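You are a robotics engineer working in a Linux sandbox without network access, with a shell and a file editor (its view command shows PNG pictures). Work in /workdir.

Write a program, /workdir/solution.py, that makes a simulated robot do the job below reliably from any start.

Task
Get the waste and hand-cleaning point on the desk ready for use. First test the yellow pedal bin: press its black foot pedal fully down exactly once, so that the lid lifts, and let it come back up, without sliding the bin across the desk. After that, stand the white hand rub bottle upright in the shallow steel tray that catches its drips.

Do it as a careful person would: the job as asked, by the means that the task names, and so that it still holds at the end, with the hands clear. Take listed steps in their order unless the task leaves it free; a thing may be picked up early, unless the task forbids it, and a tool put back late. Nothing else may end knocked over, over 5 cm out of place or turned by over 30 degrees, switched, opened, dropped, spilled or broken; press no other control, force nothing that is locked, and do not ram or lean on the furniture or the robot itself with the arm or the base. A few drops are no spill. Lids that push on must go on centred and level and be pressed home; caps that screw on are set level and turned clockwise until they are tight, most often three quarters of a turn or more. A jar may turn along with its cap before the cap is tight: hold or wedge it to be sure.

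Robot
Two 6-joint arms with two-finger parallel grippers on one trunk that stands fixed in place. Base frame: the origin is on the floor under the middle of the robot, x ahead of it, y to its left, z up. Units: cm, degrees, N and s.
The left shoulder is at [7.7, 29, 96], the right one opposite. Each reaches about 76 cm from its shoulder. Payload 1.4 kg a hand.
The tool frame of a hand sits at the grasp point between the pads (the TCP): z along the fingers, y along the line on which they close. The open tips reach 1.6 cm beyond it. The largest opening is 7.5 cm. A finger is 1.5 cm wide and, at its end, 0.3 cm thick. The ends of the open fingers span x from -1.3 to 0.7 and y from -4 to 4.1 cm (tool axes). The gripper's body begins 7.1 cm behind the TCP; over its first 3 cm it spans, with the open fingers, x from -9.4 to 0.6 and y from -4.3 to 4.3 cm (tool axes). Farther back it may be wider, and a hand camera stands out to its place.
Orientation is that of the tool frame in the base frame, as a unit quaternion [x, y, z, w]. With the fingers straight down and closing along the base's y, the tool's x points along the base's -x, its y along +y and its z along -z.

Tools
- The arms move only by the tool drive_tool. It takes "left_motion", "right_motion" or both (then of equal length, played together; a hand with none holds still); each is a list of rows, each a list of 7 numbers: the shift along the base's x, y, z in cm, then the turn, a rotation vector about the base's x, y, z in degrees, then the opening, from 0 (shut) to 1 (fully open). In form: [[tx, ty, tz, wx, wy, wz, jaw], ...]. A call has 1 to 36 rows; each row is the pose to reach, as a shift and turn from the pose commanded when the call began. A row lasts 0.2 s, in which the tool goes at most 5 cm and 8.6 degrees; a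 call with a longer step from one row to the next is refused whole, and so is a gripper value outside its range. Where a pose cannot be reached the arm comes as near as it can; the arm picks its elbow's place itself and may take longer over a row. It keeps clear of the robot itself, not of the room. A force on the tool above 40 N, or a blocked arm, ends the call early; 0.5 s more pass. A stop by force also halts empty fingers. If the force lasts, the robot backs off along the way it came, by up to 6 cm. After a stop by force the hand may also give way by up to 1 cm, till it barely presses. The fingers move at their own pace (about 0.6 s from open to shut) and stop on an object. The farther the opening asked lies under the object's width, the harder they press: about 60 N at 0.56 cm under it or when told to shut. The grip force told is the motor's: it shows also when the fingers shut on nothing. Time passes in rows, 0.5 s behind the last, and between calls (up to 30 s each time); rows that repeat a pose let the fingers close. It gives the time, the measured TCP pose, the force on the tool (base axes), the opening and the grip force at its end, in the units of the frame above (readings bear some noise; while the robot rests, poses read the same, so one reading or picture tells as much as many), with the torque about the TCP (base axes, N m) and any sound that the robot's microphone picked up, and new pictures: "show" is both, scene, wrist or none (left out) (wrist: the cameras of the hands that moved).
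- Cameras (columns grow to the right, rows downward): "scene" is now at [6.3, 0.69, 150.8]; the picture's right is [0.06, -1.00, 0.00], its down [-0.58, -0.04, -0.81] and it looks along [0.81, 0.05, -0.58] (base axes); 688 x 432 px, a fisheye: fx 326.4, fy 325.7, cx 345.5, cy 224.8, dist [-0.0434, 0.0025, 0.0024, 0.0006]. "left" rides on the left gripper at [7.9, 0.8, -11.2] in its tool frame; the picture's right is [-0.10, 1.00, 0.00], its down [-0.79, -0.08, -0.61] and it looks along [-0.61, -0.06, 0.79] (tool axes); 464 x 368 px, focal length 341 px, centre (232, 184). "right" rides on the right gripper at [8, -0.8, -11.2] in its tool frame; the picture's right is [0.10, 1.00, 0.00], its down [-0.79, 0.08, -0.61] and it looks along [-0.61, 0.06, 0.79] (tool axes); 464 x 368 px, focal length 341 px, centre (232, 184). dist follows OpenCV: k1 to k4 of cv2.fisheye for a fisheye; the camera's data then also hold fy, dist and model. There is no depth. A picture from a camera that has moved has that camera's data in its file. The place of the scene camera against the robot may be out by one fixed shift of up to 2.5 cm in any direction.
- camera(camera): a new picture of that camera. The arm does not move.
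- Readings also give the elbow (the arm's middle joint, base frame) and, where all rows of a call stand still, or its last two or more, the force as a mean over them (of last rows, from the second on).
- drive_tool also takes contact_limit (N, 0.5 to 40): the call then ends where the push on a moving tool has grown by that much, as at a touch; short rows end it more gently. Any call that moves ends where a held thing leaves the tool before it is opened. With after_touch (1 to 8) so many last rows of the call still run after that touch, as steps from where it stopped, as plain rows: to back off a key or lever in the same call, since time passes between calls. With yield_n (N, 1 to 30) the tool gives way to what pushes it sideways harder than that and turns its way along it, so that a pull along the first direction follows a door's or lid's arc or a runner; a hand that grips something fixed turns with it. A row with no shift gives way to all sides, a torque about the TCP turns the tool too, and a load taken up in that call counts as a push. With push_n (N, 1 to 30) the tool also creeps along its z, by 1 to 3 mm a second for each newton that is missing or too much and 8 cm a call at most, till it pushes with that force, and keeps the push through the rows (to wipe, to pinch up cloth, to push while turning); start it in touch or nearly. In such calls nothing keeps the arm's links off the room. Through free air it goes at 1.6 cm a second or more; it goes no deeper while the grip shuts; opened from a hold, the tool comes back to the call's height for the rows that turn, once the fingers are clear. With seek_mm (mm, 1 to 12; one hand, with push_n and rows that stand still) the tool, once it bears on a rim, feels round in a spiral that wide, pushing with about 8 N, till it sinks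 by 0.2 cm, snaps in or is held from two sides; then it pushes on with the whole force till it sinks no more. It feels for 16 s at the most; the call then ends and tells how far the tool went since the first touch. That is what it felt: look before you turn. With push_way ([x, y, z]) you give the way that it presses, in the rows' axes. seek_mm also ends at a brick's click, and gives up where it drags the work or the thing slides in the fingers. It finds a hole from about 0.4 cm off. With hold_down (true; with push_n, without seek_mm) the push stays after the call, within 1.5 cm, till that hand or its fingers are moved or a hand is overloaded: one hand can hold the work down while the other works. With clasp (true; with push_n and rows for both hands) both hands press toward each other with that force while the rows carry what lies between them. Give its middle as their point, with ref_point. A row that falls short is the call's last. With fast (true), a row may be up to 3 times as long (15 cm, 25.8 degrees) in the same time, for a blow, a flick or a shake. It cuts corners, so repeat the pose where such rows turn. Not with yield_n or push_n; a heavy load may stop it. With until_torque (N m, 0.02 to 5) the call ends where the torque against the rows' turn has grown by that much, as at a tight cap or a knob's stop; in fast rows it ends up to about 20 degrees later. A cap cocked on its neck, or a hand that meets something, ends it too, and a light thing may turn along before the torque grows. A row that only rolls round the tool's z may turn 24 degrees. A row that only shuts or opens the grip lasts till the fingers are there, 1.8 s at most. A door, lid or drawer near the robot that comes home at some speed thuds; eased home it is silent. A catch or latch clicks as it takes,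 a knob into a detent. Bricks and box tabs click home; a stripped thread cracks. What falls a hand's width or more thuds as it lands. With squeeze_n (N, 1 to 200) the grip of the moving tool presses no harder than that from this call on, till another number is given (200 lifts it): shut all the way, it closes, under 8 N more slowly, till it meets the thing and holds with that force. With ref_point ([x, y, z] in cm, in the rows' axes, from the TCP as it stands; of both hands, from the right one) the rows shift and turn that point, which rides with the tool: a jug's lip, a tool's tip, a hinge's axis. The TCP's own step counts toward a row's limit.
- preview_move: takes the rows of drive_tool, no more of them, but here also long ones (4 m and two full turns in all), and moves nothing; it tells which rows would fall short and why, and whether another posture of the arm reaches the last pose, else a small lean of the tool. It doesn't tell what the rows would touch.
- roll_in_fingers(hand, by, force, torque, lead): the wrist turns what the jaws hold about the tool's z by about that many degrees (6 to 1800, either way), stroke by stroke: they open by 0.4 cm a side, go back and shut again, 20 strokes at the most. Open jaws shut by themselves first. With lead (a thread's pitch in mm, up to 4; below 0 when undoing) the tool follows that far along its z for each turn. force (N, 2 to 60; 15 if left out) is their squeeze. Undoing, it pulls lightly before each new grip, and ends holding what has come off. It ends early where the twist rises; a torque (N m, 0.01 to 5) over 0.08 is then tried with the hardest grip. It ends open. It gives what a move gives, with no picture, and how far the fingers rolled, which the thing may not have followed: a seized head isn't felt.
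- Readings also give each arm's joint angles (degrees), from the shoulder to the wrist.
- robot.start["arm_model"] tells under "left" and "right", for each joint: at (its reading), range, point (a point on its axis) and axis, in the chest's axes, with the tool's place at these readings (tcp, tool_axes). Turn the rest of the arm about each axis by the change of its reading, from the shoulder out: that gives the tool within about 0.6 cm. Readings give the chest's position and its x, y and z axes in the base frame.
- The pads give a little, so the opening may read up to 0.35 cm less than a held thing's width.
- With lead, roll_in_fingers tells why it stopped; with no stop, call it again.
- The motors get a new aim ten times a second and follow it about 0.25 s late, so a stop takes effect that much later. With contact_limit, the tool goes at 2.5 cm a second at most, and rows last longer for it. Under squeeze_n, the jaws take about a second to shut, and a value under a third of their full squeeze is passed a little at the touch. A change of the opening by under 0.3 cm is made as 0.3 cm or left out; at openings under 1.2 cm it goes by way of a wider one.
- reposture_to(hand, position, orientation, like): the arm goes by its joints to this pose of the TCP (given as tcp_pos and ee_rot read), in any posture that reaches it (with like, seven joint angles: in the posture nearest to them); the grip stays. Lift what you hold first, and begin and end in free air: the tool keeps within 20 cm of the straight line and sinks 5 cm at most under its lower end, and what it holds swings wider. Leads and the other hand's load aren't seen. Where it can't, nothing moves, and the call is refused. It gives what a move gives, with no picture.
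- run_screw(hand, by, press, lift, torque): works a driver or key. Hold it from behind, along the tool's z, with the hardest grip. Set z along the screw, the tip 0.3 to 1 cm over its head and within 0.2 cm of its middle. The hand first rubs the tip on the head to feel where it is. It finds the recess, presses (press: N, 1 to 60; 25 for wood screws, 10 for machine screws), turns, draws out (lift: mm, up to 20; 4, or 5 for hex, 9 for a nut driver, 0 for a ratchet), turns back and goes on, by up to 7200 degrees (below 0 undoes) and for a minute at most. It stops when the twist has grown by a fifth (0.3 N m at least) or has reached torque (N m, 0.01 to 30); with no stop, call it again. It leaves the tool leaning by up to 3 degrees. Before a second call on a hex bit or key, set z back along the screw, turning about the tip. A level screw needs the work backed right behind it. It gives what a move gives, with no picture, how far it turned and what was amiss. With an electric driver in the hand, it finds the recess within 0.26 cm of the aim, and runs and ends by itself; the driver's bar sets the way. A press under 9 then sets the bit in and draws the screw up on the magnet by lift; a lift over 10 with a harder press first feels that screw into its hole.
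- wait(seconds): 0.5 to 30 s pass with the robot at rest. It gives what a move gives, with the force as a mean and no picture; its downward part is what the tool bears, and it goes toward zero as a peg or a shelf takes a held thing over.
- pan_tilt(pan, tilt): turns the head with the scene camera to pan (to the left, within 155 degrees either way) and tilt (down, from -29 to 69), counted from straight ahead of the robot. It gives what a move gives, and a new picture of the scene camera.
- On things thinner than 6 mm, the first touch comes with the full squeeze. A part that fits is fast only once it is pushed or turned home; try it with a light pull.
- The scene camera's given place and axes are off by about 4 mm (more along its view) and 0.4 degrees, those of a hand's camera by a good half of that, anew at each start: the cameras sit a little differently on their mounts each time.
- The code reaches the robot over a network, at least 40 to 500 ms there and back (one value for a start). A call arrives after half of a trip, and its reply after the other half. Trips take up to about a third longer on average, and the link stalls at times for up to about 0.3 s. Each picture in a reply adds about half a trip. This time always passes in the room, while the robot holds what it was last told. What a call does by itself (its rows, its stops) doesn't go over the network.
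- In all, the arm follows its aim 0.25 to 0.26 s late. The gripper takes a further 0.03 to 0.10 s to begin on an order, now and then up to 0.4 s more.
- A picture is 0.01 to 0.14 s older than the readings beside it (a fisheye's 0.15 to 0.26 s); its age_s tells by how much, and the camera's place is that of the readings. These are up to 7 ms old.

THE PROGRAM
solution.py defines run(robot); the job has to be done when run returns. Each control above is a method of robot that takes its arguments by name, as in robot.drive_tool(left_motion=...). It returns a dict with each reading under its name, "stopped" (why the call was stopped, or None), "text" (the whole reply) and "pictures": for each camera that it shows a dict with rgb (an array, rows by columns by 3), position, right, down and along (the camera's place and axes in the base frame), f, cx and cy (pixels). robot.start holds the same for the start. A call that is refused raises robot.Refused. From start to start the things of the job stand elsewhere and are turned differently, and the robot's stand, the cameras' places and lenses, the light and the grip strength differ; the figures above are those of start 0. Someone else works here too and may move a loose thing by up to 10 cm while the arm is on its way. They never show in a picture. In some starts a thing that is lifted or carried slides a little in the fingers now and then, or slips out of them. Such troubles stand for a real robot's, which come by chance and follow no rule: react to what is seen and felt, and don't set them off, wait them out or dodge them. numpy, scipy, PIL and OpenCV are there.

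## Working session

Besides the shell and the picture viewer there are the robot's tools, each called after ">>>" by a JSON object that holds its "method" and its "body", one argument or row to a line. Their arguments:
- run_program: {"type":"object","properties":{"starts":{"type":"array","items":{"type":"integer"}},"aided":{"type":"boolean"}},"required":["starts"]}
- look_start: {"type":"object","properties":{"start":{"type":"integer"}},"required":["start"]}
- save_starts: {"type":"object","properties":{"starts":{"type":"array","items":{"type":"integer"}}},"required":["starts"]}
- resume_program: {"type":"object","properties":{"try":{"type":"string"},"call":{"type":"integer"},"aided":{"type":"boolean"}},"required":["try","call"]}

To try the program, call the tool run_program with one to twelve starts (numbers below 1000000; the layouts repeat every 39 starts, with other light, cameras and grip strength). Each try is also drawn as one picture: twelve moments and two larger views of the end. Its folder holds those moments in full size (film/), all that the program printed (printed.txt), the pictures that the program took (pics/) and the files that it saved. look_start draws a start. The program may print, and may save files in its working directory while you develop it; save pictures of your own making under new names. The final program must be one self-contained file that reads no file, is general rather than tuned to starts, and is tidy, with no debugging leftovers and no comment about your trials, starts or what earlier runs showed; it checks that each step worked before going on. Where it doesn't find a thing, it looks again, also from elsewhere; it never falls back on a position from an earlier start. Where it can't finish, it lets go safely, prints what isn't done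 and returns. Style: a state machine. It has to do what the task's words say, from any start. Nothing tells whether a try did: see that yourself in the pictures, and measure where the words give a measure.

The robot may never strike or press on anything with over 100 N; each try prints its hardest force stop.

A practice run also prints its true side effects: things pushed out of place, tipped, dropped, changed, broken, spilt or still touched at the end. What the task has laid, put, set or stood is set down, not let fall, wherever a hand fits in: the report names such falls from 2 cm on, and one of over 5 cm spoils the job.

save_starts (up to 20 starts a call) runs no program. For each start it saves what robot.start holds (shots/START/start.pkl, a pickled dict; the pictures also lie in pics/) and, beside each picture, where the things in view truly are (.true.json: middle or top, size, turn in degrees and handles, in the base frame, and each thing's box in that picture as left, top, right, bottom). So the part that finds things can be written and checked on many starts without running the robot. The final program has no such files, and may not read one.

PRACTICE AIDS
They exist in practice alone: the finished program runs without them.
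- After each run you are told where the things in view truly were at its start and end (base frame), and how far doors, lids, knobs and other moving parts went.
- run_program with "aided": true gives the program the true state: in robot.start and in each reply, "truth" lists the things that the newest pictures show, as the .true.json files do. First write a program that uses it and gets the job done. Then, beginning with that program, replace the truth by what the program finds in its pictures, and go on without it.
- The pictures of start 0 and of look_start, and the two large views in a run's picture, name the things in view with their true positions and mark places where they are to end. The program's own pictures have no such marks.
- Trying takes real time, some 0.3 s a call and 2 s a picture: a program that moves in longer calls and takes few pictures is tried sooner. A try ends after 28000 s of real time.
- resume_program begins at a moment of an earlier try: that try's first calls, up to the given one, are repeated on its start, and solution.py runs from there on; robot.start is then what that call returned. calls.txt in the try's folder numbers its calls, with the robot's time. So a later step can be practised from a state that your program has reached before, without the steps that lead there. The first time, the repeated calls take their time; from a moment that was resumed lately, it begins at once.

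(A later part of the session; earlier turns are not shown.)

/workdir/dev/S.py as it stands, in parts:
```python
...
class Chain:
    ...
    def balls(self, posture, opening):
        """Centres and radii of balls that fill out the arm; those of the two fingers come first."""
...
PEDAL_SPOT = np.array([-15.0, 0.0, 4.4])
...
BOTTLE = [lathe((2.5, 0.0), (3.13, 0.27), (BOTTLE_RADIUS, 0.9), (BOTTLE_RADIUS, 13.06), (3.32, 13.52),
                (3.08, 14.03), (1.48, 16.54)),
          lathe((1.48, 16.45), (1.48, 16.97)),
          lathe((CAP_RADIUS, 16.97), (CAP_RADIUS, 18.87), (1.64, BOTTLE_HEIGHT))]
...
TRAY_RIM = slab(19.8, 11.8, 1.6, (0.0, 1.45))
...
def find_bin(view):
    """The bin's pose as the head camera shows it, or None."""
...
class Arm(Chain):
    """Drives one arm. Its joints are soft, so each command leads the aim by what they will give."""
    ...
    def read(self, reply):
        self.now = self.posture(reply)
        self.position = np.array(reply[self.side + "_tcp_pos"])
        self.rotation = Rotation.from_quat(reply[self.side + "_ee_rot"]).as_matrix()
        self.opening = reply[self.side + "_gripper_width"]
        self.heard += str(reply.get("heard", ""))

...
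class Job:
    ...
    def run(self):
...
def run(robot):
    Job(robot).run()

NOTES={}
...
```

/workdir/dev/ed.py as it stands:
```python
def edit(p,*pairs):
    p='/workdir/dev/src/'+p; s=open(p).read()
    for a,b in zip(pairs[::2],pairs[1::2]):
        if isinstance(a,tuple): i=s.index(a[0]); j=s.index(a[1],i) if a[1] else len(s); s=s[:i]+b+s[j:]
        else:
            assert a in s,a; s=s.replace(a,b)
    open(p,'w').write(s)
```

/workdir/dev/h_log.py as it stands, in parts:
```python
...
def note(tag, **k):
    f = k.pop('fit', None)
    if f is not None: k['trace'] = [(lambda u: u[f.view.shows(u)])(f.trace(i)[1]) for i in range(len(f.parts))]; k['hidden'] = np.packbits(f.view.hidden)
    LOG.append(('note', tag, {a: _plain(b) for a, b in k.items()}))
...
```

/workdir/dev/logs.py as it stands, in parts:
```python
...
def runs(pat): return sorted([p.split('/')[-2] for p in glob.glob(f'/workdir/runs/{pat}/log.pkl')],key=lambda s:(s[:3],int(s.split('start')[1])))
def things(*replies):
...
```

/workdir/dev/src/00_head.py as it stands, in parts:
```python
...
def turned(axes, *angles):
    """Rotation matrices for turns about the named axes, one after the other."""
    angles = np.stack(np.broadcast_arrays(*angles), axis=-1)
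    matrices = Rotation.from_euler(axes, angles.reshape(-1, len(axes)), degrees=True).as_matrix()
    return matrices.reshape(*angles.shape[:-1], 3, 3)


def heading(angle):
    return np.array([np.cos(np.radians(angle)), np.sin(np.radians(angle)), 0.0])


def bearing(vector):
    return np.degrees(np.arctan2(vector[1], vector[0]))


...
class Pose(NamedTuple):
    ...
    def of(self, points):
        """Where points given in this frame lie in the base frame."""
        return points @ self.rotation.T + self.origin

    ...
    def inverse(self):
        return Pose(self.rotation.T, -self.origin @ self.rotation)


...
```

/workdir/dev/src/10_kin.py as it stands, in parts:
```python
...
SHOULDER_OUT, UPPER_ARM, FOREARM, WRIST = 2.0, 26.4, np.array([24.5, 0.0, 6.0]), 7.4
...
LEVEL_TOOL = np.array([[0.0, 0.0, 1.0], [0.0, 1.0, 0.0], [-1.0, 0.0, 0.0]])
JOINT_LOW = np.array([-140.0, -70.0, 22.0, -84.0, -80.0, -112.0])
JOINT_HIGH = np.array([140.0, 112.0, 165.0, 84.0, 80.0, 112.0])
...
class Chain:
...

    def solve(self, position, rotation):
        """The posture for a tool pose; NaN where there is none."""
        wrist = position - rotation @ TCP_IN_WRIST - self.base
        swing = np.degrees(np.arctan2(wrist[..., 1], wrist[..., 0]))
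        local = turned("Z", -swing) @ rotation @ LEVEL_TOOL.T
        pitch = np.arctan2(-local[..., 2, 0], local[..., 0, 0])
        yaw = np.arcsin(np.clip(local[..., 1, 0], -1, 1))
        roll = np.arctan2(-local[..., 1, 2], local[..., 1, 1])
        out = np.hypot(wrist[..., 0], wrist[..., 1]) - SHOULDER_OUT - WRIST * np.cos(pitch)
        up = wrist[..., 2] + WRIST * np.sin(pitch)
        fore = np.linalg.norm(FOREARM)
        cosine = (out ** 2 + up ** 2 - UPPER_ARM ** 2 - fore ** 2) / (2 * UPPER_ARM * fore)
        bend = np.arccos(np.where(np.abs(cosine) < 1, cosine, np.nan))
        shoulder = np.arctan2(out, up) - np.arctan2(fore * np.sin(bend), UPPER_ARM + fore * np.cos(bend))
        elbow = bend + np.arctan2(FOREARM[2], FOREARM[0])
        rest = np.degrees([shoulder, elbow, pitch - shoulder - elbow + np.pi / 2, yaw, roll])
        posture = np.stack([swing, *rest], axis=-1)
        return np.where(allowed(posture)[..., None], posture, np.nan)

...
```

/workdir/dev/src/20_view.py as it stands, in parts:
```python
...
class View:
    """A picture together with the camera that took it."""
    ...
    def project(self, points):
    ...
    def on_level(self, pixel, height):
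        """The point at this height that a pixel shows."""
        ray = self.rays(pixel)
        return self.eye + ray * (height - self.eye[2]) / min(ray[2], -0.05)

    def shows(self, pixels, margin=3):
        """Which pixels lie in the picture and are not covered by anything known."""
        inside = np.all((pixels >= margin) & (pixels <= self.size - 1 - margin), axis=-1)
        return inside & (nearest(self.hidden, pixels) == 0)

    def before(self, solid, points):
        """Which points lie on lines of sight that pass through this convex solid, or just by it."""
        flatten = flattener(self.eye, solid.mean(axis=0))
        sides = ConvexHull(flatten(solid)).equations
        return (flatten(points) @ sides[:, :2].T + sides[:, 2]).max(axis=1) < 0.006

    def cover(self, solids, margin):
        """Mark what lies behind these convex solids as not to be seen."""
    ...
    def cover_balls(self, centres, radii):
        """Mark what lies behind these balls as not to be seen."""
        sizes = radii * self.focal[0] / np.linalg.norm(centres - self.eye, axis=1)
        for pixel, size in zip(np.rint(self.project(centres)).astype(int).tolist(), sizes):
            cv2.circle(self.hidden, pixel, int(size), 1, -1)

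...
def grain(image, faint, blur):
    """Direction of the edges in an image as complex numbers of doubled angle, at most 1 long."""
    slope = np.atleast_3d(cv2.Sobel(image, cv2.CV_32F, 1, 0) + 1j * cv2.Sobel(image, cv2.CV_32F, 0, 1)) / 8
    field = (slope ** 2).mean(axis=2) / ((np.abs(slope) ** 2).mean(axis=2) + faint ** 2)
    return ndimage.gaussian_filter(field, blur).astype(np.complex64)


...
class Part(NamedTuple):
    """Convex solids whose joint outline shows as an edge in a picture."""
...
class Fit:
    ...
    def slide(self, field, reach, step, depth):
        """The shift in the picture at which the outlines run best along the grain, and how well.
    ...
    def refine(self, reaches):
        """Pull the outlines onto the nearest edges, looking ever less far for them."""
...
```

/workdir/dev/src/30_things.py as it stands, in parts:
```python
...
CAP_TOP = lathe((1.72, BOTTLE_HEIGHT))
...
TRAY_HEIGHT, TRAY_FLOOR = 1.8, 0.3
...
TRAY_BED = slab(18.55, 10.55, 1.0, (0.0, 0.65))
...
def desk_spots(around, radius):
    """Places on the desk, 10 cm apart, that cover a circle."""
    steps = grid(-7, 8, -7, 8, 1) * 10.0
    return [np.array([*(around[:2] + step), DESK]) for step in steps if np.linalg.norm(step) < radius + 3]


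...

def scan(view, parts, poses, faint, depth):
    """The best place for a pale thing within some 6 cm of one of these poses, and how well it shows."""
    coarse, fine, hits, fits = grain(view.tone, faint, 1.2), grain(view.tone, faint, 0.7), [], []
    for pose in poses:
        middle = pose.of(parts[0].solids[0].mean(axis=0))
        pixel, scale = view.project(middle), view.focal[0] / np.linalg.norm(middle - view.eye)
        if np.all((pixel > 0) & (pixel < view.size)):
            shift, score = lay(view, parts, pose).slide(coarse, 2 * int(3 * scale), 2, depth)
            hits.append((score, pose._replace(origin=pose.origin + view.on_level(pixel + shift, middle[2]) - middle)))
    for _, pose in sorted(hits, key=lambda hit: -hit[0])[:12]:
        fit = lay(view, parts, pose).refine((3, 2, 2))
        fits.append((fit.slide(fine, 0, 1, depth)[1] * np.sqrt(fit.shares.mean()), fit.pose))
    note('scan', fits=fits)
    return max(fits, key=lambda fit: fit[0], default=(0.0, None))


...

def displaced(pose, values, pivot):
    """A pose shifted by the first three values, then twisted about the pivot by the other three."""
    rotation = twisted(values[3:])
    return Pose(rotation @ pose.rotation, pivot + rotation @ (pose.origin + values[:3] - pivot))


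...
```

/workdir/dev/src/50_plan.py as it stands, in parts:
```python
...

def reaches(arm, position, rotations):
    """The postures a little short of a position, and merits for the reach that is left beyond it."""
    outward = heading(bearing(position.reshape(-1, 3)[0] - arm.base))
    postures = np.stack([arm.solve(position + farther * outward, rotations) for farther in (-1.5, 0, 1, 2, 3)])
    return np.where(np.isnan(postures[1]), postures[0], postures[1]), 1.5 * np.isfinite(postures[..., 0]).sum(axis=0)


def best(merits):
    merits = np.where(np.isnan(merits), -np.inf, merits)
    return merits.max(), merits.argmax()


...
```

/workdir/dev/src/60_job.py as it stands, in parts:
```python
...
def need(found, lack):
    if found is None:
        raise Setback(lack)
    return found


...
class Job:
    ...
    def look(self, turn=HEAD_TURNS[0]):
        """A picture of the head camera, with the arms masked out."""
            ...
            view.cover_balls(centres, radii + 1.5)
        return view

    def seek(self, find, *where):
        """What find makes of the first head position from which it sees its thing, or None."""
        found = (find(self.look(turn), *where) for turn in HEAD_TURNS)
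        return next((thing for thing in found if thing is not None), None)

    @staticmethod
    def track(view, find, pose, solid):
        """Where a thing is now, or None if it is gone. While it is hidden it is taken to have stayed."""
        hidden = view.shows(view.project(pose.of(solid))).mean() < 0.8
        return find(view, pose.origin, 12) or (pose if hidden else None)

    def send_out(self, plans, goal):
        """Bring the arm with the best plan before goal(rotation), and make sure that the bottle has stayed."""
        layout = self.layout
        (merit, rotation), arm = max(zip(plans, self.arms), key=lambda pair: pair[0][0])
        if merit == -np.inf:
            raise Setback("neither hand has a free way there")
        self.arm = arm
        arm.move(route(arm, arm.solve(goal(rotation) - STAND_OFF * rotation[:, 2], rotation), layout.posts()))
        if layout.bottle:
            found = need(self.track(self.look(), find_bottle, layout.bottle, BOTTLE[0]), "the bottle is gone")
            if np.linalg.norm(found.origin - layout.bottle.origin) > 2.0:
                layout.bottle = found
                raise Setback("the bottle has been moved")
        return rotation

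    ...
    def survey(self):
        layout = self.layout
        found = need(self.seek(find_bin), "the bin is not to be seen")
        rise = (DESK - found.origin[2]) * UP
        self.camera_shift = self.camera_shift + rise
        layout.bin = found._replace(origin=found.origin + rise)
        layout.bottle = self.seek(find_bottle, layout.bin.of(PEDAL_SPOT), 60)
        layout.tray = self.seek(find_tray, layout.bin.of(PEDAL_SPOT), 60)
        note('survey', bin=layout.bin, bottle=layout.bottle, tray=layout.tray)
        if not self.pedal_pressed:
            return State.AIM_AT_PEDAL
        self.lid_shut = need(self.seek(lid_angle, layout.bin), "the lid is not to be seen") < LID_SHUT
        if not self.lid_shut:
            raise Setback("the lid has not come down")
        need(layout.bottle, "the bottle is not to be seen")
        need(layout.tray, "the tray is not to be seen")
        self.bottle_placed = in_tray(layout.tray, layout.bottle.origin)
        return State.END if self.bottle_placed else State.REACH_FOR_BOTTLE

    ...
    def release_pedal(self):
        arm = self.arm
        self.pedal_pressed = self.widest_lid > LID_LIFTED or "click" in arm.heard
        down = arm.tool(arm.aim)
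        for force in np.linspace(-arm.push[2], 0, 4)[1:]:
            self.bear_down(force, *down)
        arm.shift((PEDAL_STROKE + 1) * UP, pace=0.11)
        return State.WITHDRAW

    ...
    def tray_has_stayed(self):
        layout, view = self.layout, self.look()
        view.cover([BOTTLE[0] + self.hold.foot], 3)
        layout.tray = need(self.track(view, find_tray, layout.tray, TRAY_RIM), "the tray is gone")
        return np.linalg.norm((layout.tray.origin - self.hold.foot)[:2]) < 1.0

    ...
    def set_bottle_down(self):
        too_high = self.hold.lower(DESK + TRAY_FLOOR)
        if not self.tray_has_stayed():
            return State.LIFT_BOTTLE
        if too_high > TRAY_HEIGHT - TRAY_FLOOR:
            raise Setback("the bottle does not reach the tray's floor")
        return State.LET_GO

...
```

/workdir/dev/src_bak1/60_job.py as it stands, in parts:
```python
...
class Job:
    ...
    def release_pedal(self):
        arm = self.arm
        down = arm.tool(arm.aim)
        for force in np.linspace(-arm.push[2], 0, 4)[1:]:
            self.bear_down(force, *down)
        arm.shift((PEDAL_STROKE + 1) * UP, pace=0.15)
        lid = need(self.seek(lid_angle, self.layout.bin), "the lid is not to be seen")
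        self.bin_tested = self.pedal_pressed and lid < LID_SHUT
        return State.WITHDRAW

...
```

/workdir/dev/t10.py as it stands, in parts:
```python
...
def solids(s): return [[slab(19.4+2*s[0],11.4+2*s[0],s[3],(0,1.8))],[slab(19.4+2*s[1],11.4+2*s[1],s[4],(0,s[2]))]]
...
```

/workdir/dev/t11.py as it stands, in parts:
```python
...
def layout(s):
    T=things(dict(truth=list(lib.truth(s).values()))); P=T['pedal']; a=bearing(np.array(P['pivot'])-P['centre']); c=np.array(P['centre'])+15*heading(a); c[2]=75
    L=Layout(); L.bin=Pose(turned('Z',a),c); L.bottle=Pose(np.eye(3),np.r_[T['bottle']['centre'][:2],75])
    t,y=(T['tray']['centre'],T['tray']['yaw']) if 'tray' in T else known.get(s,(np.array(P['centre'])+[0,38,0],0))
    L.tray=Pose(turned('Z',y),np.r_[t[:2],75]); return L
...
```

```bash
cd /workdir/dev && python3 tl.py '014_start72' | cut -c1-150 | sed -n '1,200p' | grep -v 'press\|^  [0-9].* 0.0 $' | head -120
```

```text
== 014_start72
CLEAR_VIEW
  4.0 [ 31.3  35.8 100.9] p77.3 [0 0 0] 7.5 
  8.0 [ -1.9 -55.  100.9] p78.4 [-1 -4  2] 7.5 
SURVEY
    scene -0.0 [33.9, -54.0, 84.5] 0
      bin [0.6 0.9 0.7]
    scene -0.0 [33.9, -54.0, 84.5] 0
      scan 0.72
    scene -0.0 [33.9, -54.0, 84.5] 0
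      scan 0.58
AIM_AT_PEDAL
  19.8 [ 28.1 -63.   86.4] p43.6 [0 0 1] 7.5 
    scene -0.0 [33.9, -54.0, 84.5] 0
      scan 0.72
    right -0.0 [33.9, -54.0, 84.5] 0
      pedal [0.9 1.  0.9] [-1.5 -0.6  0.6 -5.  -1.4  2.4]
    right -0.0 [33.9, -54.0, 84.5] 0
      pedal [0.9 1.  0.9] [-1.4 -0.6  0.7 -5.1 -1.1  2.5]
    right -0.0 [33.9, -54.0, 84.5] 0
      pedal [0.8 1.  0.8] [-1.4 -0.6  0.7 -5.  -1.1  2.6]
PRESS_PEDAL
  38.3 [ 32.  -64.2  79.2] p43.2 [ 0 -2 13] 0.0  click
    scene 4.7 [33.9, -54.0, 84.5] 0
    scene 6.5 [33.9, -54.0, 84.5] 0
    scene 6.5 [33.9, -54.0, 84.5] 0
RELEASE_PEDAL
  51.1 [ 32.8 -64.2  81.7] p39.9 [-2  2  3] 0.0  thud
WITHDRAW
SURVEY
    scene -0.0 [33.9, -54.0, 84.5] 0
      bin [0.7 0.9 0.5]
    scene -0.0 [33.9, -54.0, 84.5] 0
      scan 0.71
    scene -0.0 [33.9, -54.0, 84.5] 0
      scan 0.58
    scene -0.0 [33.9, -54.0, 84.5] 0
REACH_FOR_BOTTLE
      grasp plan left -inf -8.0 -131.37
      grasp plan right 35.67 32.0 -30.44
    scene -0.0 [33.9, -54.0, 84.5] 0
      scan 0.50
  73.2 [ 28.8 -50.7  96. ] p32.0 [-1  0  1] 7.5 
    right [33.9, -54.0, 84.5] 0
      cap 0.63 [0.9] [-0.6 -0.4  1.1 -4.8 -0.9]
  74.8 [ 30.6 -52.5  95.2] p28.9 [0 0 2] 7.5 
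  75.7 [ 30.8 -52.6  95.3] p28.9 [-2  2 -1] 7.5 
    right [33.9, -54.0, 84.5] 0
      cap 0.65 [0.8] [ 0.  -0.1 -0.1  0.9  1.4]
  77.6 [ 34.1 -54.9  93. ] p30.3 [-4  2  0] 7.5 
    right [33.9, -54.0, 84.5] 0
      cap 0.61 [0.9] [ 0.1 -0.  -0.2  0.6  1.2]
  78.8 [ 34.2 -54.8  92.9] p31.6 [-2  1 -1] 7.5 
  81.2 [ 34.2 -55.   92.9] p31.9 [-2  2  0] 3.24 
    right [34.0, -54.0, 84.5] 0
      cap 0.64 [1.] [-0.   0.1 -0.  -0.9 -0.2]
LIFT_BOTTLE
  83.8 [ 34.4 -55.1  93.7] p31.1 [-1  3 -9] 3.24 
  85.3 [ 34.4 -55.1  96.8] p31.2 [ -1   0 -10] 3.24 
    right [34.0, -54.1, 88.2] 1
      cap 0.55 [1.] [-0.1  0.  -0.   0.  -0.6]
CARRY_BOTTLE
  87.5 [ 40.9 -50.2  96.8] p31.7 [-4  2 -6] 3.24 
  90.8 [ 60.6 -35.   97.1] p31.3 [-6  1 -5] 3.24 
  91.8 [ 60.5 -35.1  96.8] p32.0 [-4  0 -4] 3.24 
    right [59.7, -35.2, 88.4] 2
      cap 0.42 [1.] [0.  0.  0.  0.4 0.3]
    scene [59.7, -35.2, 88.4] 2
      scan 0.43
SET_BOTTLE_DOWN
  94.7 [ 60.5 -35.2  93.6] p31.9 [ 0  0 -3] 3.24 
  97.3 [ 60.4 -35.3  93.1] p31.9 [-1  0  4] 3.24 
      touchdown -0.1
    scene [59.7, -35.2, 85.0] 1
      scan 0.40
LET_GO
  99.2 [ 60.4 -35.3  93.2] p31.7 [-2  0  1] 3.24 
  101.3 [ 60.4 -35.2  93.2] p31.7 [ 0 -1  1] 7.5 
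WITHDRAW
  103.1 [ 53.6 -35.9  97.2] p32.0 [ 4 -1  0] 7.5 
  109.3 [ -1.9 -54.6 100.5] p79.2 [ 0 -2  2] 7.5 
SURVEY
    scene -0.0 [59.7, -35.4, 84.9] 0
      bin [0.9 0.9 1. ]
    scene -0.0 [59.7, -35.4, 84.9] 0
      scan 0.48
    scene -0.0 [59.7, -35.4, 84.9] 0
      scan 0.39
    scene -0.0 [59.7, -35.4, 84.9] 0
REACH_FOR_BOTTLE
      grasp plan left -inf -8.0 -110.14
      grasp plan right 34.73 32.0 4.13
  121.0 [ 54.3 -35.9  96.1] p32.0 [-4  1  0] 7.5 
    scene [59.7, -35.4, 84.9] 0
      scan 0.22
    right [59.7, -35.4, 84.9] 0
      cap 0.53 [0.9] [-1.   0.1  1.2 -3.  -2.5]
  122.8 [ 56.1 -35.6  95.6] p29.7 [-7  0  0] 7.5 
    right [59.7, -35.4, 84.9] 0
      cap 0.5 [0.8] [ 0.   0.1 -0.1 -0.7  1.5]
  124.6 [ 60.  -35.3  93.2] p31.0 [-5 -1  0] 7.5 
    right [59.7, -35.4, 84.9] 0
      cap 0.44 [0.8] [ 0.1 -0.1 -0.2  0.5  1.3]
  125.8 [ 60.1 -35.4  93. ] p32.4 [-5  1 -1] 7.5 
  128.1 [ 60.2 -35.6  93.2] p32.1 [-5  0  0] 3.25 
    right [59.7, -35.4, 84.9] 1
      cap 0.49 [1.] [ 0.  -0.1 -0.  -0.2 -0.2]
LIFT_BOTTLE
  131.1 [ 60.2 -35.7  93.5] p32.3 [ 1  0 -7] 3.25 
  132.7 [ 60.3 -35.7  96.5] p32.1 [ 0  0 -7] 3.25 
    right [59.7, -35.4, 88.0] 1
      cap 0.41 [1.] [-0.1  0.   0.   0.1 -0.6]
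CARRY_BOTTLE
  136.0 [ 43.5 -45.2  97. ] p32.4 [ 5 -1 -5] 3.25 
  143.0 [ -7.7 -72.6  97. ] p32.3 [ 1  4 -5] 3.25 
    right [-6.1, -71.0, 87.8] 2
      cap 0.51 [1.] [ 0.   0.1  0.   0.  -0.8]
    scene -0.0 [-6.1, -71.0, 87.8] 2
      scan 0.40
CARRY_BOTTLE
```

View /workdir/runs/014_start72/film.png

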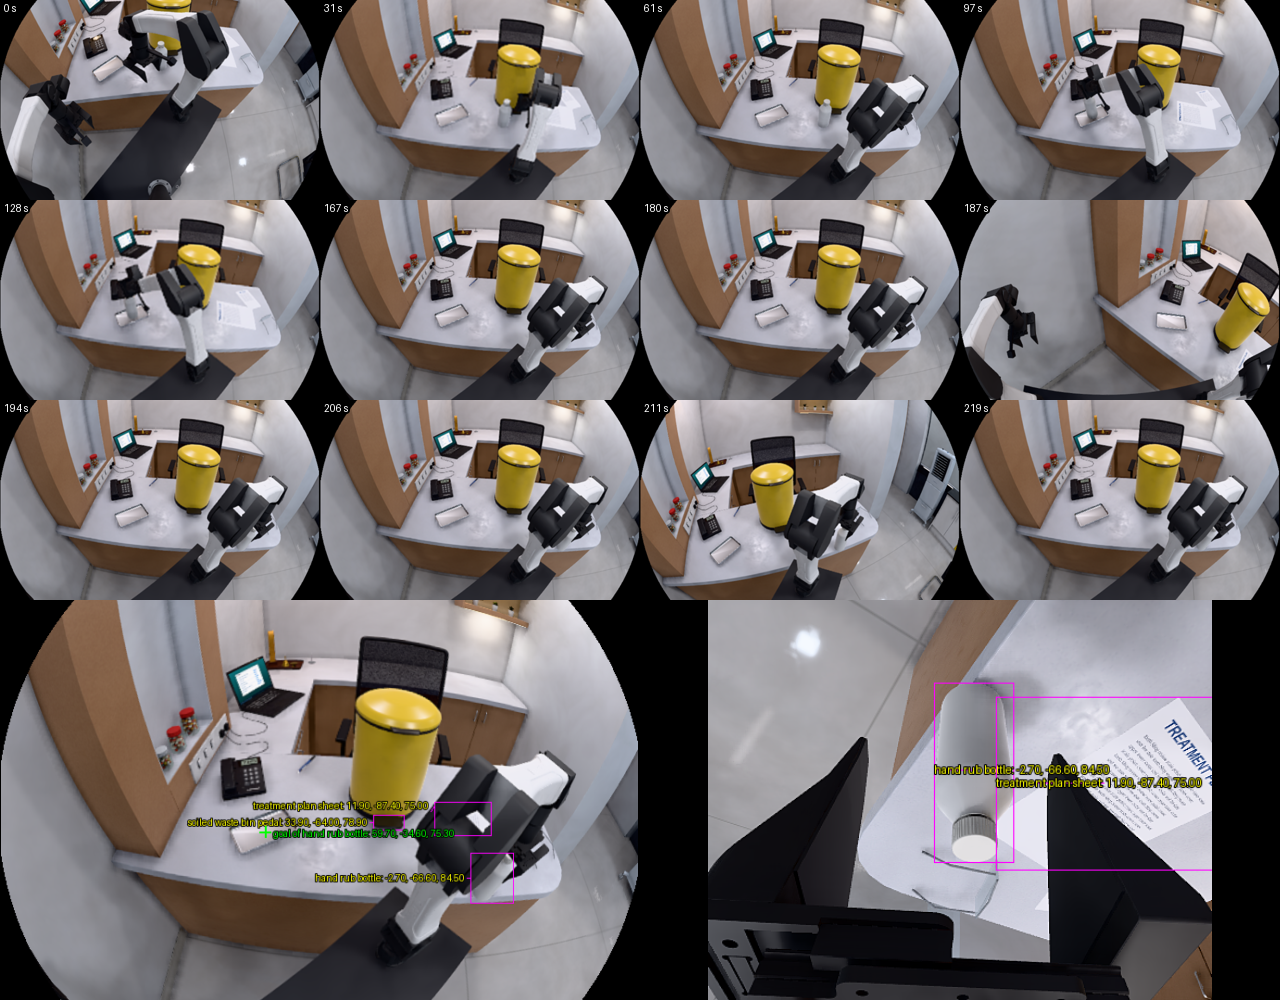

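```bash
cd /workdir/dev && cat t8.py vis.py | head -70; ls ../runs | cut -c1-3 | uniq -c; python3 tl.py '014_start70' REACH WITHDRAW | head -24
```

```text
from t9 import *
A=[];Bm=[]
for run,r,T in list(surveys(sys.argv[1])):
    st=log(run)[0][2]; t0=time.time()
    B=find_bin(mk(st,r,(0,0,0))); P=T['pedal']; a=bearing(np.array(P['pivot'])-P['centre']); c=np.array(P['centre'])+15*heading(a); c[2]=75
    v=mk(st,r,c-B.origin); t1=time.time()
    out=[]
    for f,k,S,L in((find_bottle,'bottle',BOTTLE,A),(find_tray,'tray',[TRAY_RIM],Bm)):
        f(v,np.array(P['centre']),55); H=sorted(NOTES['scan']['fits'],key=lambda h:-h[0]); t=np.array(T[k]['centre']); e=[p.origin[:2]-t[:2] for s,p in H]
        bad=[round(s,2) for (s,p),x in zip(H,e) if np.linalg.norm(x)>=10]
        out+=[k,round(H[0][0],2),e[0],max(bad,default=0)]
        L.append(crop(v,t,[(S,H[0][1],(0,0,255)),(S,Pose(turned('Z',T[k]['yaw']),np.r_[t[:2],75]),(0,200,0))]))
    print(run[9:],c-B.origin,*out,round(time.time()-t1,1))
mont(Bm[::2],6,'../view/z.png')
from S import *
import pickle; from mont import mont
from scipy.optimize import least_squares
np.set_printoptions(precision=2,suppress=True,linewidth=200)
def draw(f,z=1,crop=None,gam=.7):
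    v=f.view
    im=cv2.resize(v.rgb.astype(np.uint8)[...,::-1],None,fx=z,fy=z,interpolation=cv2.INTER_CUBIC); im=(255*(im/255.)**gam).astype(np.uint8); A=[]
    for k in range(len(f.parts)):
        _,uv,_=f.trace(k); A.append(uv)
        for u in uv[v.shows(uv)]: cv2.circle(im,(int(round((u[0]+.5)*z-.5)),int(round((u[1]+.5)*z-.5))),1,[(0,0,255),(255,0,0),(0,200,0)][k%3],-1)
    if crop:
        c=(np.concatenate(A).mean(0)*z).astype(int); im=cv2.getRectSubPix(im,(crop[0],crop[1]),(float(c[0]),float(c[1])))
    return im
def hull_dist(f,vals,k,solids,edges):
    v=f.view; S=[f.place(vals).of(s) for s in solids]; fl=flattener(v.eye,np.concatenate(S).mean(0))
    E=fl(edges); d=[]
    for s in S:
        e=ConvexHull(fl(s)).equations; d.append((E@e[:,:2].T+e[:,2]).max(1))
    return np.min(d,0)*v.focal[0]
def solve_shape(fits,solids_of,s0,sig):
    """joint LS over shape and poses, with the edges that the fits found"""
    Es=[[f.view.eye+100*f.view.rays(it[1][it[3]]) for it in f.found] for f in fits]
    ns=len(s0); nv=[len(f.values) for f in fits]; off=np.cumsum([ns]+nv)
    def res(f,i,S,val): return np.concatenate([hull_dist(f,val,k,S[k],Es[i][k]) for k in range(len(S))])
    s=np.array(s0,float)
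    for it in range(6):
        S=solids_of(s); SD=[solids_of(s+.02*d) for d in np.diag(sig)]
        H=np.eye(off[-1]); g=np.zeros(off[-1]); g[:ns]=(s-s0)/sig
        for i,f in enumerate(fits):
            r=res(f,i,S,f.values); idx=np.r_[:ns,off[i]:off[i+1]]
            J=np.array([res(f,i,Sd,f.values)-r for Sd in SD]+[res(f,i,S,f.values+.02*d)-r for d in np.diag(f.spread)]).T/.02
            w=.5/(1+r**2); H[np.ix_(idx,idx)]+=(J.T*w)@J; g[idx]+=J.T@(w*r); g[off[i]:off[i+1]]+=(f.values-f.guess)/f.spread
        d=-np.linalg.solve(H,g); s+=d[:ns]*sig
        for i,f in enumerate(fits): f.values=f.values+d[off[i]:off[i+1]]*f.spread
    return s
      1 004
      2 005
      1 006
      2 007
      2 008
      2 009
     12 010
      3 011
      3 012
      8 013
     12 014
== 014_start70
REACH_FOR_BOTTLE
      grasp plan left 28.27 12.0 -22.99
      grasp plan right -inf -8.0 13.13
  96.2 [69.7  3.  94. ] p11.8 [1 0 2] 7.5 
    scene -0.0 [75.7, 0.7, 84.5] 0
      scan 0.23
    left -0.0 [75.7, 0.7, 84.5] 0
      cap 0.67 [0.9] [-1.   0.4  1.7 -1.7  2. ]
  99.1 [71.9  2.1 95.3] p12.9 [-10   3  -1] 7.5 
  100.4 [72.   2.2 95.2] p12.5 [ 1 -1  1] 7.5 
  101.6 [71.8  2.3 94.5] p13.9 [-3  0  1] 7.5 
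  103.0 [71.8  1.9 94.9] p13.4 [-6  4  0] 7.5 
    left -0.0 [75.7, 0.7, 84.5] 0
      cap 0.67 [0.9] [ 0.1 -0.3 -0.1  0.3  0.5]
REACH_FOR_BOTTLE
      grasp plan left 28.27 12.0 -22.98
      grasp plan right -inf -8.0 13.11
  125.8 [69.4  2.7 94.1] p11.8 [ 1 -1  1] 7.5 
    scene -0.0 [75.7, 0.7, 84.5] 0
      scan 0.23
    left -0.0 [75.7, 0.7, 84.5] 0
      cap 0.65 [0.9] [-1.2  0.3  1.7 -1.8  1.1]
  128.8 [71.4  1.8 95.1] p12.2 [-14   6   0] 7.5 
```

```bash
cd /workdir/dev && cat > t15.py <<'E'
# all head pictures taken in SURVEY: true vs false scan scores
from vis import *; from logs import *; import sys,t11,S,time
from multiprocessing import Pool
class R:
    def __init__(s,st): s.start=st
def views(run,states=('SURVEY',)):
    L=log(run); arms=[Arm(R(L[0][2]),h) for h in('left','right')]; st=None; first=True; shift=np.zeros(3)
    lay=t11.layout(int(run.split('start')[1])%39)
    for n,k,r in L:
        if n=='drive_tool':
            for a in arms: a.read(r)
        if n=='note' and k=='state': st=r['state']; first=True
        if n in('camera','pan_tilt') and 'scene' in r['pictures'] and st in states and (first or n=='pan_tilt'):
            first=False; T=things(r)
            def mk(shift):
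                v=View(r['pictures']['scene'],shift)
                for a in arms: c,ra=a.balls(a.now,a.opening); v.cover_balls(c,ra+1.5)
                return v
            if not shift.any():
                B=find_bin(mk(shift))
                if B is None: continue
                shift=lay.bin.origin-B.origin
            yield st,mk(shift),lay,(np.array(T['bottle']['centre']) if 'bottle' in T else None)
def one(run):
    out=[]
    for i,(st,v,lay,b) in enumerate(views(run)):
        if i==1 or i>5: continue
        row=[run[4:],i]
        for f,t,solid in((find_bottle,b,BOTTLE[0]),(find_tray,lay.tray.origin,TRAY_RIM)):
            p=f(v,lay.bin.of(PEDAL_SPOT),60); H=S.NOTES['scan']['fits']
            good=[h for h in H if t is not None and np.linalg.norm((h[1].origin-t)[:2])<1.5]; bad=[h for h in H if not any(h is g for g in good)]
            for G in(good,bad):
                h=max(G,key=lambda h:h[0],default=None)
                row.append('%.2f/v%.1f'%(h[0],v.shows(v.project(h[1].of(solid))).mean())+('/d%-3.0f'%np.linalg.norm((h[1].origin-t)[:2]) if G is bad and t is not None else '') if h else '-')
            if f is find_bottle and p: v.cover([p.of(s) for s in BOTTLE],2); row.append('|')
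        out.append(' '.join(map(str,row)))
    return out
if __name__=='__main__':
    with Pool(2) as P:
        for o in P.imap(one,runs(sys.argv[1])): print('\n'.join(o))
E
OMP_NUM_THREADS=1 python3 t15.py '014*'
```

```text
start67 0 0.70/v1.0 0.19/v1.0/d50  | 0.65/v1.0 0.25/v1.0/d47 
start67 2 0.46/v1.0 0.17/v1.0/d48  | 0.50/v1.0 0.40/v0.6/d6  
start70 0 0.52/v1.0 0.25/v1.0/d3   | 0.56/v1.0 0.24/v0.8/d48 
start70 2 0.52/v1.0 0.25/v1.0/d3   | 0.59/v1.0 0.24/v0.8/d48 
start70 3 0.52/v1.0 0.27/v1.0/d3   | 0.58/v1.0 0.24/v0.8/d48 
start70 4 0.50/v1.0 0.26/v1.0/d3   | 0.59/v1.0 0.25/v0.8/d48 
start72 0 0.72/v1.0 0.27/v0.4/d27  | 0.62/v1.0 0.39/v0.2/d71 
start72 2 0.48/v1.0 0.27/v0.4/d54  | 0.47/v1.0 0.43/v0.3/d72 
start72 3 - 0.27/v0.4/d36  0.60/v1.0 0.39/v0.3/d72 
start72 4 - 0.22/v0.6/d35  0.63/v1.0 0.30/v0.4/d73 
start72 5 0.18/v0.5 0.17/v0.2/d5   0.64/v1.0 0.42/v0.4/d70 
start78 0 0.65/v1.0 0.18/v1.0/d26  | 0.62/v1.0 0.19/v1.0/d47 
start78 2 0.48/v1.0 0.23/v1.0/d12  | 0.42/v0.8 0.19/v1.0/d47 
start80 0 0.72/v1.0 0.18/v1.0/d2   | 0.71/v1.0 0.30/v1.0/d2  
start80 2 0.68/v1.0 0.19/v1.0/d6   | 0.70/v1.0 0.28/v1.0/d2  
start80 3 0.51/v1.0 0.18/v1.0/d34  | 0.55/v0.8 0.30/v0.7/d5  
start81 0 0.53/v1.0 0.24/v1.0/d14  | 0.56/v1.0 0.21/v1.0/d42 
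start81 2 0.47/v1.0 0.29/v1.0/d7   | 0.44/v0.8 0.30/v0.9/d7  
start82 0 0.68/v1.0 0.20/v1.0/d39  | 0.60/v1.0 0.19/v1.0/d49 
start82 2 0.46/v1.0 0.26/v1.0/d8   | 0.43/v0.8 0.42/v0.9/d2  
start83 0 0.77/v1.0 0.15/v0.8/d50  | 0.66/v1.0 0.37/v1.0/d2  
start83 2 0.45/v1.0 0.17/v0.7/d74  | 0.50/v1.0 0.33/v0.8/d6  
start84 0 0.74/v1.0 0.17/v1.0/d44  | 0.53/v1.0 0.20/v1.0/d37 
start84 2 0.76/v1.0 0.16/v1.0/d44  | 0.51/v1.0 0.21/v1.0/d37 
start84 3 0.49/v1.0 0.17/v1.0/d67  | 0.43/v1.0 0.21/v1.0/d37 
start85 0 0.54/v1.0 0.18/v1.0/d6   | 0.60/v1.0 0.30/v1.0/d2  
start85 2 0.50/v1.0 0.14/v1.0/d20  | 0.41/v0.8 0.34/v0.8/d2  
start86 0 0.49/v1.0 0.14/v1.0/d42  | 0.75/v0.9 0.31/v1.0/d2  
start86 2 0.44/v1.0 0.16/v1.0/d41  | 0.78/v0.7 0.51/v0.5/d2  
start86 3 0.50/v1.0 0.15/v1.0/d64  | 0.56/v0.8 0.38/v0.8/d6  
```

```bash
cd /workdir/dev && cat > st.py <<'E'
# st.py PAT: one line of statistics per run
from vis import *; from logs import *; import sys,t11
np.set_printoptions(precision=1)
for run in runs(sys.argv[1]):
    L=log(run); lay=t11.layout(int(run.split('start')[1])%39); o=[run[9:]]; st=None; caps=[];ped=[];hs=[];b=None;F=0;lid=0;td=[];thud=0
    for n,k,r in L:
        if n=='note':
            if k=='state': st=r['state']
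            if k=='touchdown': td.append(round(r['high'],1))
            if k=='cap': caps.append((r['score'],r['shares'][0]))
            if k=='pedal': ped.append((r['shares'][0],r['shares']@[2,1,1]))
            if k=='press': F=r['force']; lid=r['lid']; d=r['depth']
        else:
            T=things(r); thud+='thud' in str(r.get('heard')) and st=='RELEASE_PEDAL'
            if 'bottle' in T and n in('camera','pan_tilt'):
                b=T['bottle']
                if b['centre'][2]>85.6: hs.append(round(b['centre'][2]-84.5,1))
    print(*o,'ped %.2f %.1f'%tuple(np.min(ped,0)) if ped else '','F%.0f lid%.0f d%.1f'%(F,lid,d) if F else '','thud'*thud,'cap %.2f %.2f'%tuple(np.min(caps,0)) if caps else '','h',*sorted(set(hs)),'td',*td,'err',lay.tray.inverse().of(np.array(b['centre']))[:2] if b else '')
E
python3 st.py '014*'
```

```text
67 ped 0.85 3.5 F20 lid67 d2.7 thud cap 0.46 0.76 h 3.6 4.1 td -0.5 err [ 1.3 -0.8]
70 ped 0.58 3.1 F20 lid67 d2.8 thud cap 0.63 0.72 h td err [ 25.8 -10. ]
72 ped 0.84 3.5 F20 lid67 d2.5 thud cap 0.41 0.84 h 3.2 3.3 3.5 3.7 3.9 td -0.1 0.1 err [-44.3  54.4]
78 ped 0.64 2.6 F20 lid69 d3.6 thud cap 0.45 0.83 h 3.3 3.4 td -0.0 err [0.4 0.1]
80 ped 0.79 3.1 F17 lid68 d3.0 thud cap 0.48 0.86 h 3.1 3.6 td -0.0 err [0.9 0.1]
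81 ped 0.64 3.2 F20 lid69 d2.7 thud cap 0.47 0.74 h 3.3 3.5 td 0.1 err [-0.5 -0.4]
82 ped 0.56 3.0 F23 lid66 d3.1 thud cap 0.47 0.94 h 3.2 3.4 td 0.2 err [-0.3  0.6]
83 ped 0.67 3.2 F20 lid69 d2.9 thud cap 0.39 0.80 h 3.5 3.6 td 0.1 err [0.5 0.7]
84 ped 0.60 2.9 F20 lid66 d2.8 thud cap 0.46 0.82 h 3.1 3.6 td -0.1 err [ 0.4 -0.7]
85 ped 0.62 3.0 F20 lid67 d3.3 thud cap 0.53 0.88 h 3.2 3.4 3.6 td 0.0 err [ 1.5 -0.3]
86 ped 0.62 3.0 F20 lid67 d3.0 thud cap 0.55 0.82 h 3.2 3.3 3.7 td 0.3 err [0.3 0.8]
```

```bash
cd /workdir/dev && python3 - <<'E'
from ed import edit
edit('30_things.py',('def scan(','def displaced'),'''def scan(view, parts, poses, last, faint, depth):
    """The best place for a pale thing within some 6 cm of one of these poses, or None where it does not show.

    The pose in which it was last seen is favoured, and half hidden places elsewhere count for less.
    """
    coarse, fine, hits = grain(view.tone, faint, 1.2), grain(view.tone, faint, 0.7), []
    solid = parts[0].solids[0]
    for pose in poses:
        middle = pose.of(solid.mean(axis=0))
        pixel, scale = view.project(middle), view.focal[0] / np.linalg.norm(middle - view.eye)
        if np.all((pixel > 0) & (pixel < view.size)):
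            shift, score = lay(view, parts, pose).slide(coarse, 2 * int(3 * scale), 2, depth)
            pose = pose._replace(origin=pose.origin + view.on_level(pixel + shift, middle[2]) - middle)
            hits.append((score, min(view.share_shown(pose.of(solid)) / 0.7, 1.0), pose))
    hits = sorted(hits, key=lambda hit: -hit[0] * hit[1])[:12] + ([(0.0, 1.3, last)] if last else [])
    fits = [(weight, lay(view, parts, pose).refine((3, 2, 2))) for _, weight, pose in hits]
    rated = [(weight * fit.slide(fine, 0, 1, depth)[1] * np.sqrt(fit.shares.mean()), fit.pose) for weight, fit in fits]
    note('scan', fits=rated)
    score, pose = max(rated, key=lambda pair: pair[0], default=(0.0, None))
    return pose if score > 0.33 else None


def find_bottle(view, layout, spots):
    """The pose of the bottle near one of these spots, or None."""
    parts = [Part(BOTTLE, view.tone, 0, 0.01), Part([CAP_TOP], view.tone, -1, 0.015)]
    return scan(view, parts, [Pose(np.eye(3), spot) for spot in spots], layout.bottle, 0.012, 3)


def find_tray(view, layout, spots):
    """The pose of the tray near one of these spots, or None."""
    if layout.bottle:
        view.cover(map(layout.bottle.of, BOTTLE), 3)
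    parts = [Part([TRAY_RIM], view.tone, 1, 0.03), Part([TRAY_BED], view.tone, -1, 0.03)]
    poses = [Pose(*both) for both in product(turned("Z", np.arange(0, 180, 10)), spots)]
    return scan(view, parts, poses, layout.tray, 0.04, 6)


''')
edit('20_view.py','''    def before(self''','''    def share_shown(self, points):
        return self.shows(self.project(points)).mean()

    def before(self''')
edit('60_job.py',('    @staticmethod\n    def track','    def send_out'),'''    def track(self, find, pose, solid):
        """Where a thing is now, or None if it is gone. While it is hidden it is taken to have stayed."""
        view = self.look()
        found = find(view, self.layout, desk_spots(pose.origin, 12))
        return found or (pose if view.share_shown(pose.of(solid)) < 0.8 else None)

''','self.track(self.look(), find_bottle,','self.track(find_bottle,',
'''        layout.bottle = self.seek(find_bottle, layout.bin.of(PEDAL_SPOT), 60)
        layout.tray = self.seek(find_tray, layout.bin.of(PEDAL_SPOT), 60)
''','''        spots = desk_spots(layout.bin.of(PEDAL_SPOT), 60)
        layout.bottle = self.seek(find_bottle, layout, spots)
        layout.tray = self.seek(find_tray, layout, spots)
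''',
('        layout, view = self.layout, self.look()\n','        return np.linalg.norm((layout.tray'),'''        layout = self.layout
        layout.bottle = Pose(np.eye(3), self.hold.foot)
        layout.tray = need(self.track(find_tray, layout.tray, TRAY_RIM), "the tray is gone")
''','if too_high > TRAY_HEIGHT - TRAY_FLOOR:','if too_high > TRAY_HEIGHT / 2:','pace=0.11','pace=0.15')
edit('10_kin.py',('    def solve(self','        wrist = '),'''    def solve(self, position, rotation, short=1.0):
        """The posture for a tool pose, or for one that falls so much short of it; NaN where there is none."""
''',('        cosine = (out','        shoulder = np.arctan2(out'),'''        span = np.where(np.hypot(out, up) < MOST_SPAN + short, np.clip(np.hypot(out, up), 2.0, MOST_SPAN), np.nan)
        bend = np.arccos((span ** 2 - UPPER_ARM ** 2 - fore ** 2) / (2 * UPPER_ARM * fore))
''','JOINT_LOW = np.array([-140.0, -70.0, 22.0,','MOST_SPAN = 51.45  # from shoulder to wrist, with the elbow still a little bent\nJOINT_LOW = np.array([-140.0, -70.0, 20.0,')
edit('50_plan.py',('def reaches','def best'),'''def reaches(arm, position, rotations):
    """The postures for a position, and merits for the reach that is left beyond it."""
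    outward = heading(bearing(position.reshape(-1, 3)[0] - arm.base))
    beyond = [arm.solve(position + farther * outward, rotations, 0.0) for farther in (-1, -0.5, 0, 0.5, 1, 2, 3)]
    return arm.solve(position, rotations, 2.0), 2.0 * np.isfinite(beyond)[..., 0].sum(axis=0)


''')
E
python3 build.py h_log.py && python3 t11.py
```

```text
0 r [-10  32  60] 2.1 5.0 el58 s6 c4 way5.7 | l 49.1 p32 y-24 way4.9
1 r [ 0 44  0] 2.0 14.5 el86 s21 c3 way6.3 | l 49.1 p40 y-25 way4.9
2 r [-10  44  30] 2.0 4.1 el56 s6 c4 way6.0 | l 49.3 p32 y-31 way4.9
3 r [ 0 44  0] 2.0 18.7 el120 s26 c3 way6.2 | l 49.3 p32 y-27 way4.9
4 r [-10  44   0] 2.1 9.2 el72 s15 c3 way6.3 | l 49.1 p36 y-21 way4.9
5 r [20 44  0] 1.9 3.6 el113 s9 c3 way6.1 | r 49.0 p32 y-27 way4.9
6 r [-20  44   0] 2.2 5.2 el103 s11 c3 way6.3 | l 48.6 p32 y-32 way4.9
7 r [-10  44   0] 2.1 10.0 el79 s16 c3 way6.3 | l 48.8 p32 y-26 way4.9
8 l [30 44  0] 2.0 6.7 el94 s12 c3 way6.3 | l 48.8 p32 y15 way4.9
9 r [-10  44   0] 2.0 11.1 el79 s17 c3 way6.2 | l 49.3 p36 y-14 way4.9
10 r [ 0 44 15] 1.8 3.3 el100 s7 c4 way6.1 | l 48.9 p32 y-36 way4.9
11 r [ 0 44 15] 1.9 4.1 el70 s8 c4 way6.2 | l 48.5 p24 y-33 way5.0
12 r [ 0 44  0] 2.0 19.2 el99 s26 c3 way6.3 | l 49.1 p32 y-22 way4.9
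13 r [ 0 44  0] 2.0 13.3 el116 s20 c3 way6.2 | l 48.5 p24 y-32 way5.0
14 r [ 10  32 -60] 2.0 3.7 el60 s16 c4 way5.4 | l 48.8 p28 y-27 way4.9
15 r [-10  44   0] 2.1 4.4 el68 s10 c3 way6.3 | l 48.9 p32 y-25 way4.9
16 r [-10  44   0] 2.0 7.2 el85 s13 c3 way6.3 | l 49.0 p32 y-24 way4.9
17 r [-10  44   0] 2.1 9.6 el106 s16 c3 way6.3 | l 49.0 p32 y-28 way4.9
18 r [-10  44   0] 2.1 7.0 el77 s13 c3 way6.3 | l 49.1 p32 y-25 way4.9
19 r [ 0 44  0] 2.0 12.6 el125 s19 c3 way6.2 | l 49.1 p36 y-34 way4.9
20 r [ 0 44  0] 2.0 7.8 el78 s13 c3 way6.2 | l 49.1 p32 y-32 way4.9
21 r [-10  44   0] 2.1 9.7 el79 s16 c3 way6.3 | l 49.2 p36 y-21 way4.9
22 r [ 0 44  0] 2.0 11.9 el78 s18 c3 way6.3 | l 49.0 p40 y-27 way4.9
23 r [ 0 44  0] 2.1 10.6 el89 s16 c3 way6.3 | l 48.7 p44 y-33 way4.9
24 r [ 0 44  0] 2.0 5.0 el88 s11 c3 way6.3 | l 47.9 p20 y-38 way5.0
25 l [40 44  0] 2.1 3.7 el73 s9 c3 way6.3 | l 49.0 p32 y16 way4.9
26 r [-10  44   0] 2.1 17.4 el88 s23 c3 way6.3 | l 48.7 p32 y-18 way4.9
27 r [-10  44   0] 2.2 13.9 el87 s21 c3 way6.3 | l 49.3 p32 y-21 way4.9
28 r [20 44 30] 1.4 4.2 el95 s6 c4 way5.8 | l 48.9 p36 y-39 way4.9
29 r [-10  44   0] 2.0 11.2 el126 s17 c3 way6.3 | l 48.7 p36 y-34 way4.9
30 r [-10  44   0] 2.0 12.1 el112 s18 c3 way6.3 | l 48.8 p32 y-28 way4.9
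31 r [-10  44   0] 2.1 15.0 el83 s22 c3 way6.3 | l 40.1 p0 y-33 way5.0
32 r [-10  44   0] 2.1 16.1 el64 s22 c3 way6.3 | l 49.2 p32 y-12 way4.9
33 r [40 44 30] 1.1 3.5 el116 s6 c4 way5.7 | r 49.1 p32 y-31 way4.9
34 r [ 0 44  0] 2.0 15.7 el114 s22 c3 way6.2 | l 49.2 p32 y-29 way4.9
35 r [-10  44   0] 2.1 14.3 el105 s21 c3 way6.3 | l 49.1 p32 y-24 way4.9
36 r [-10  44   0] 2.0 16.0 el96 s22 c3 way6.2 | l 48.9 p32 y-18 way4.9
37 r [ 0 44  0] 2.0 14.9 el62 s20 c3 way6.3 | r 47.5 p20 y39 way5.0
38 r [ 0 44  0] 2.0 14.0 el129 s21 c3 way6.2 | l 49.0 p36 y-34 way4.9
0.5590429306030273
```

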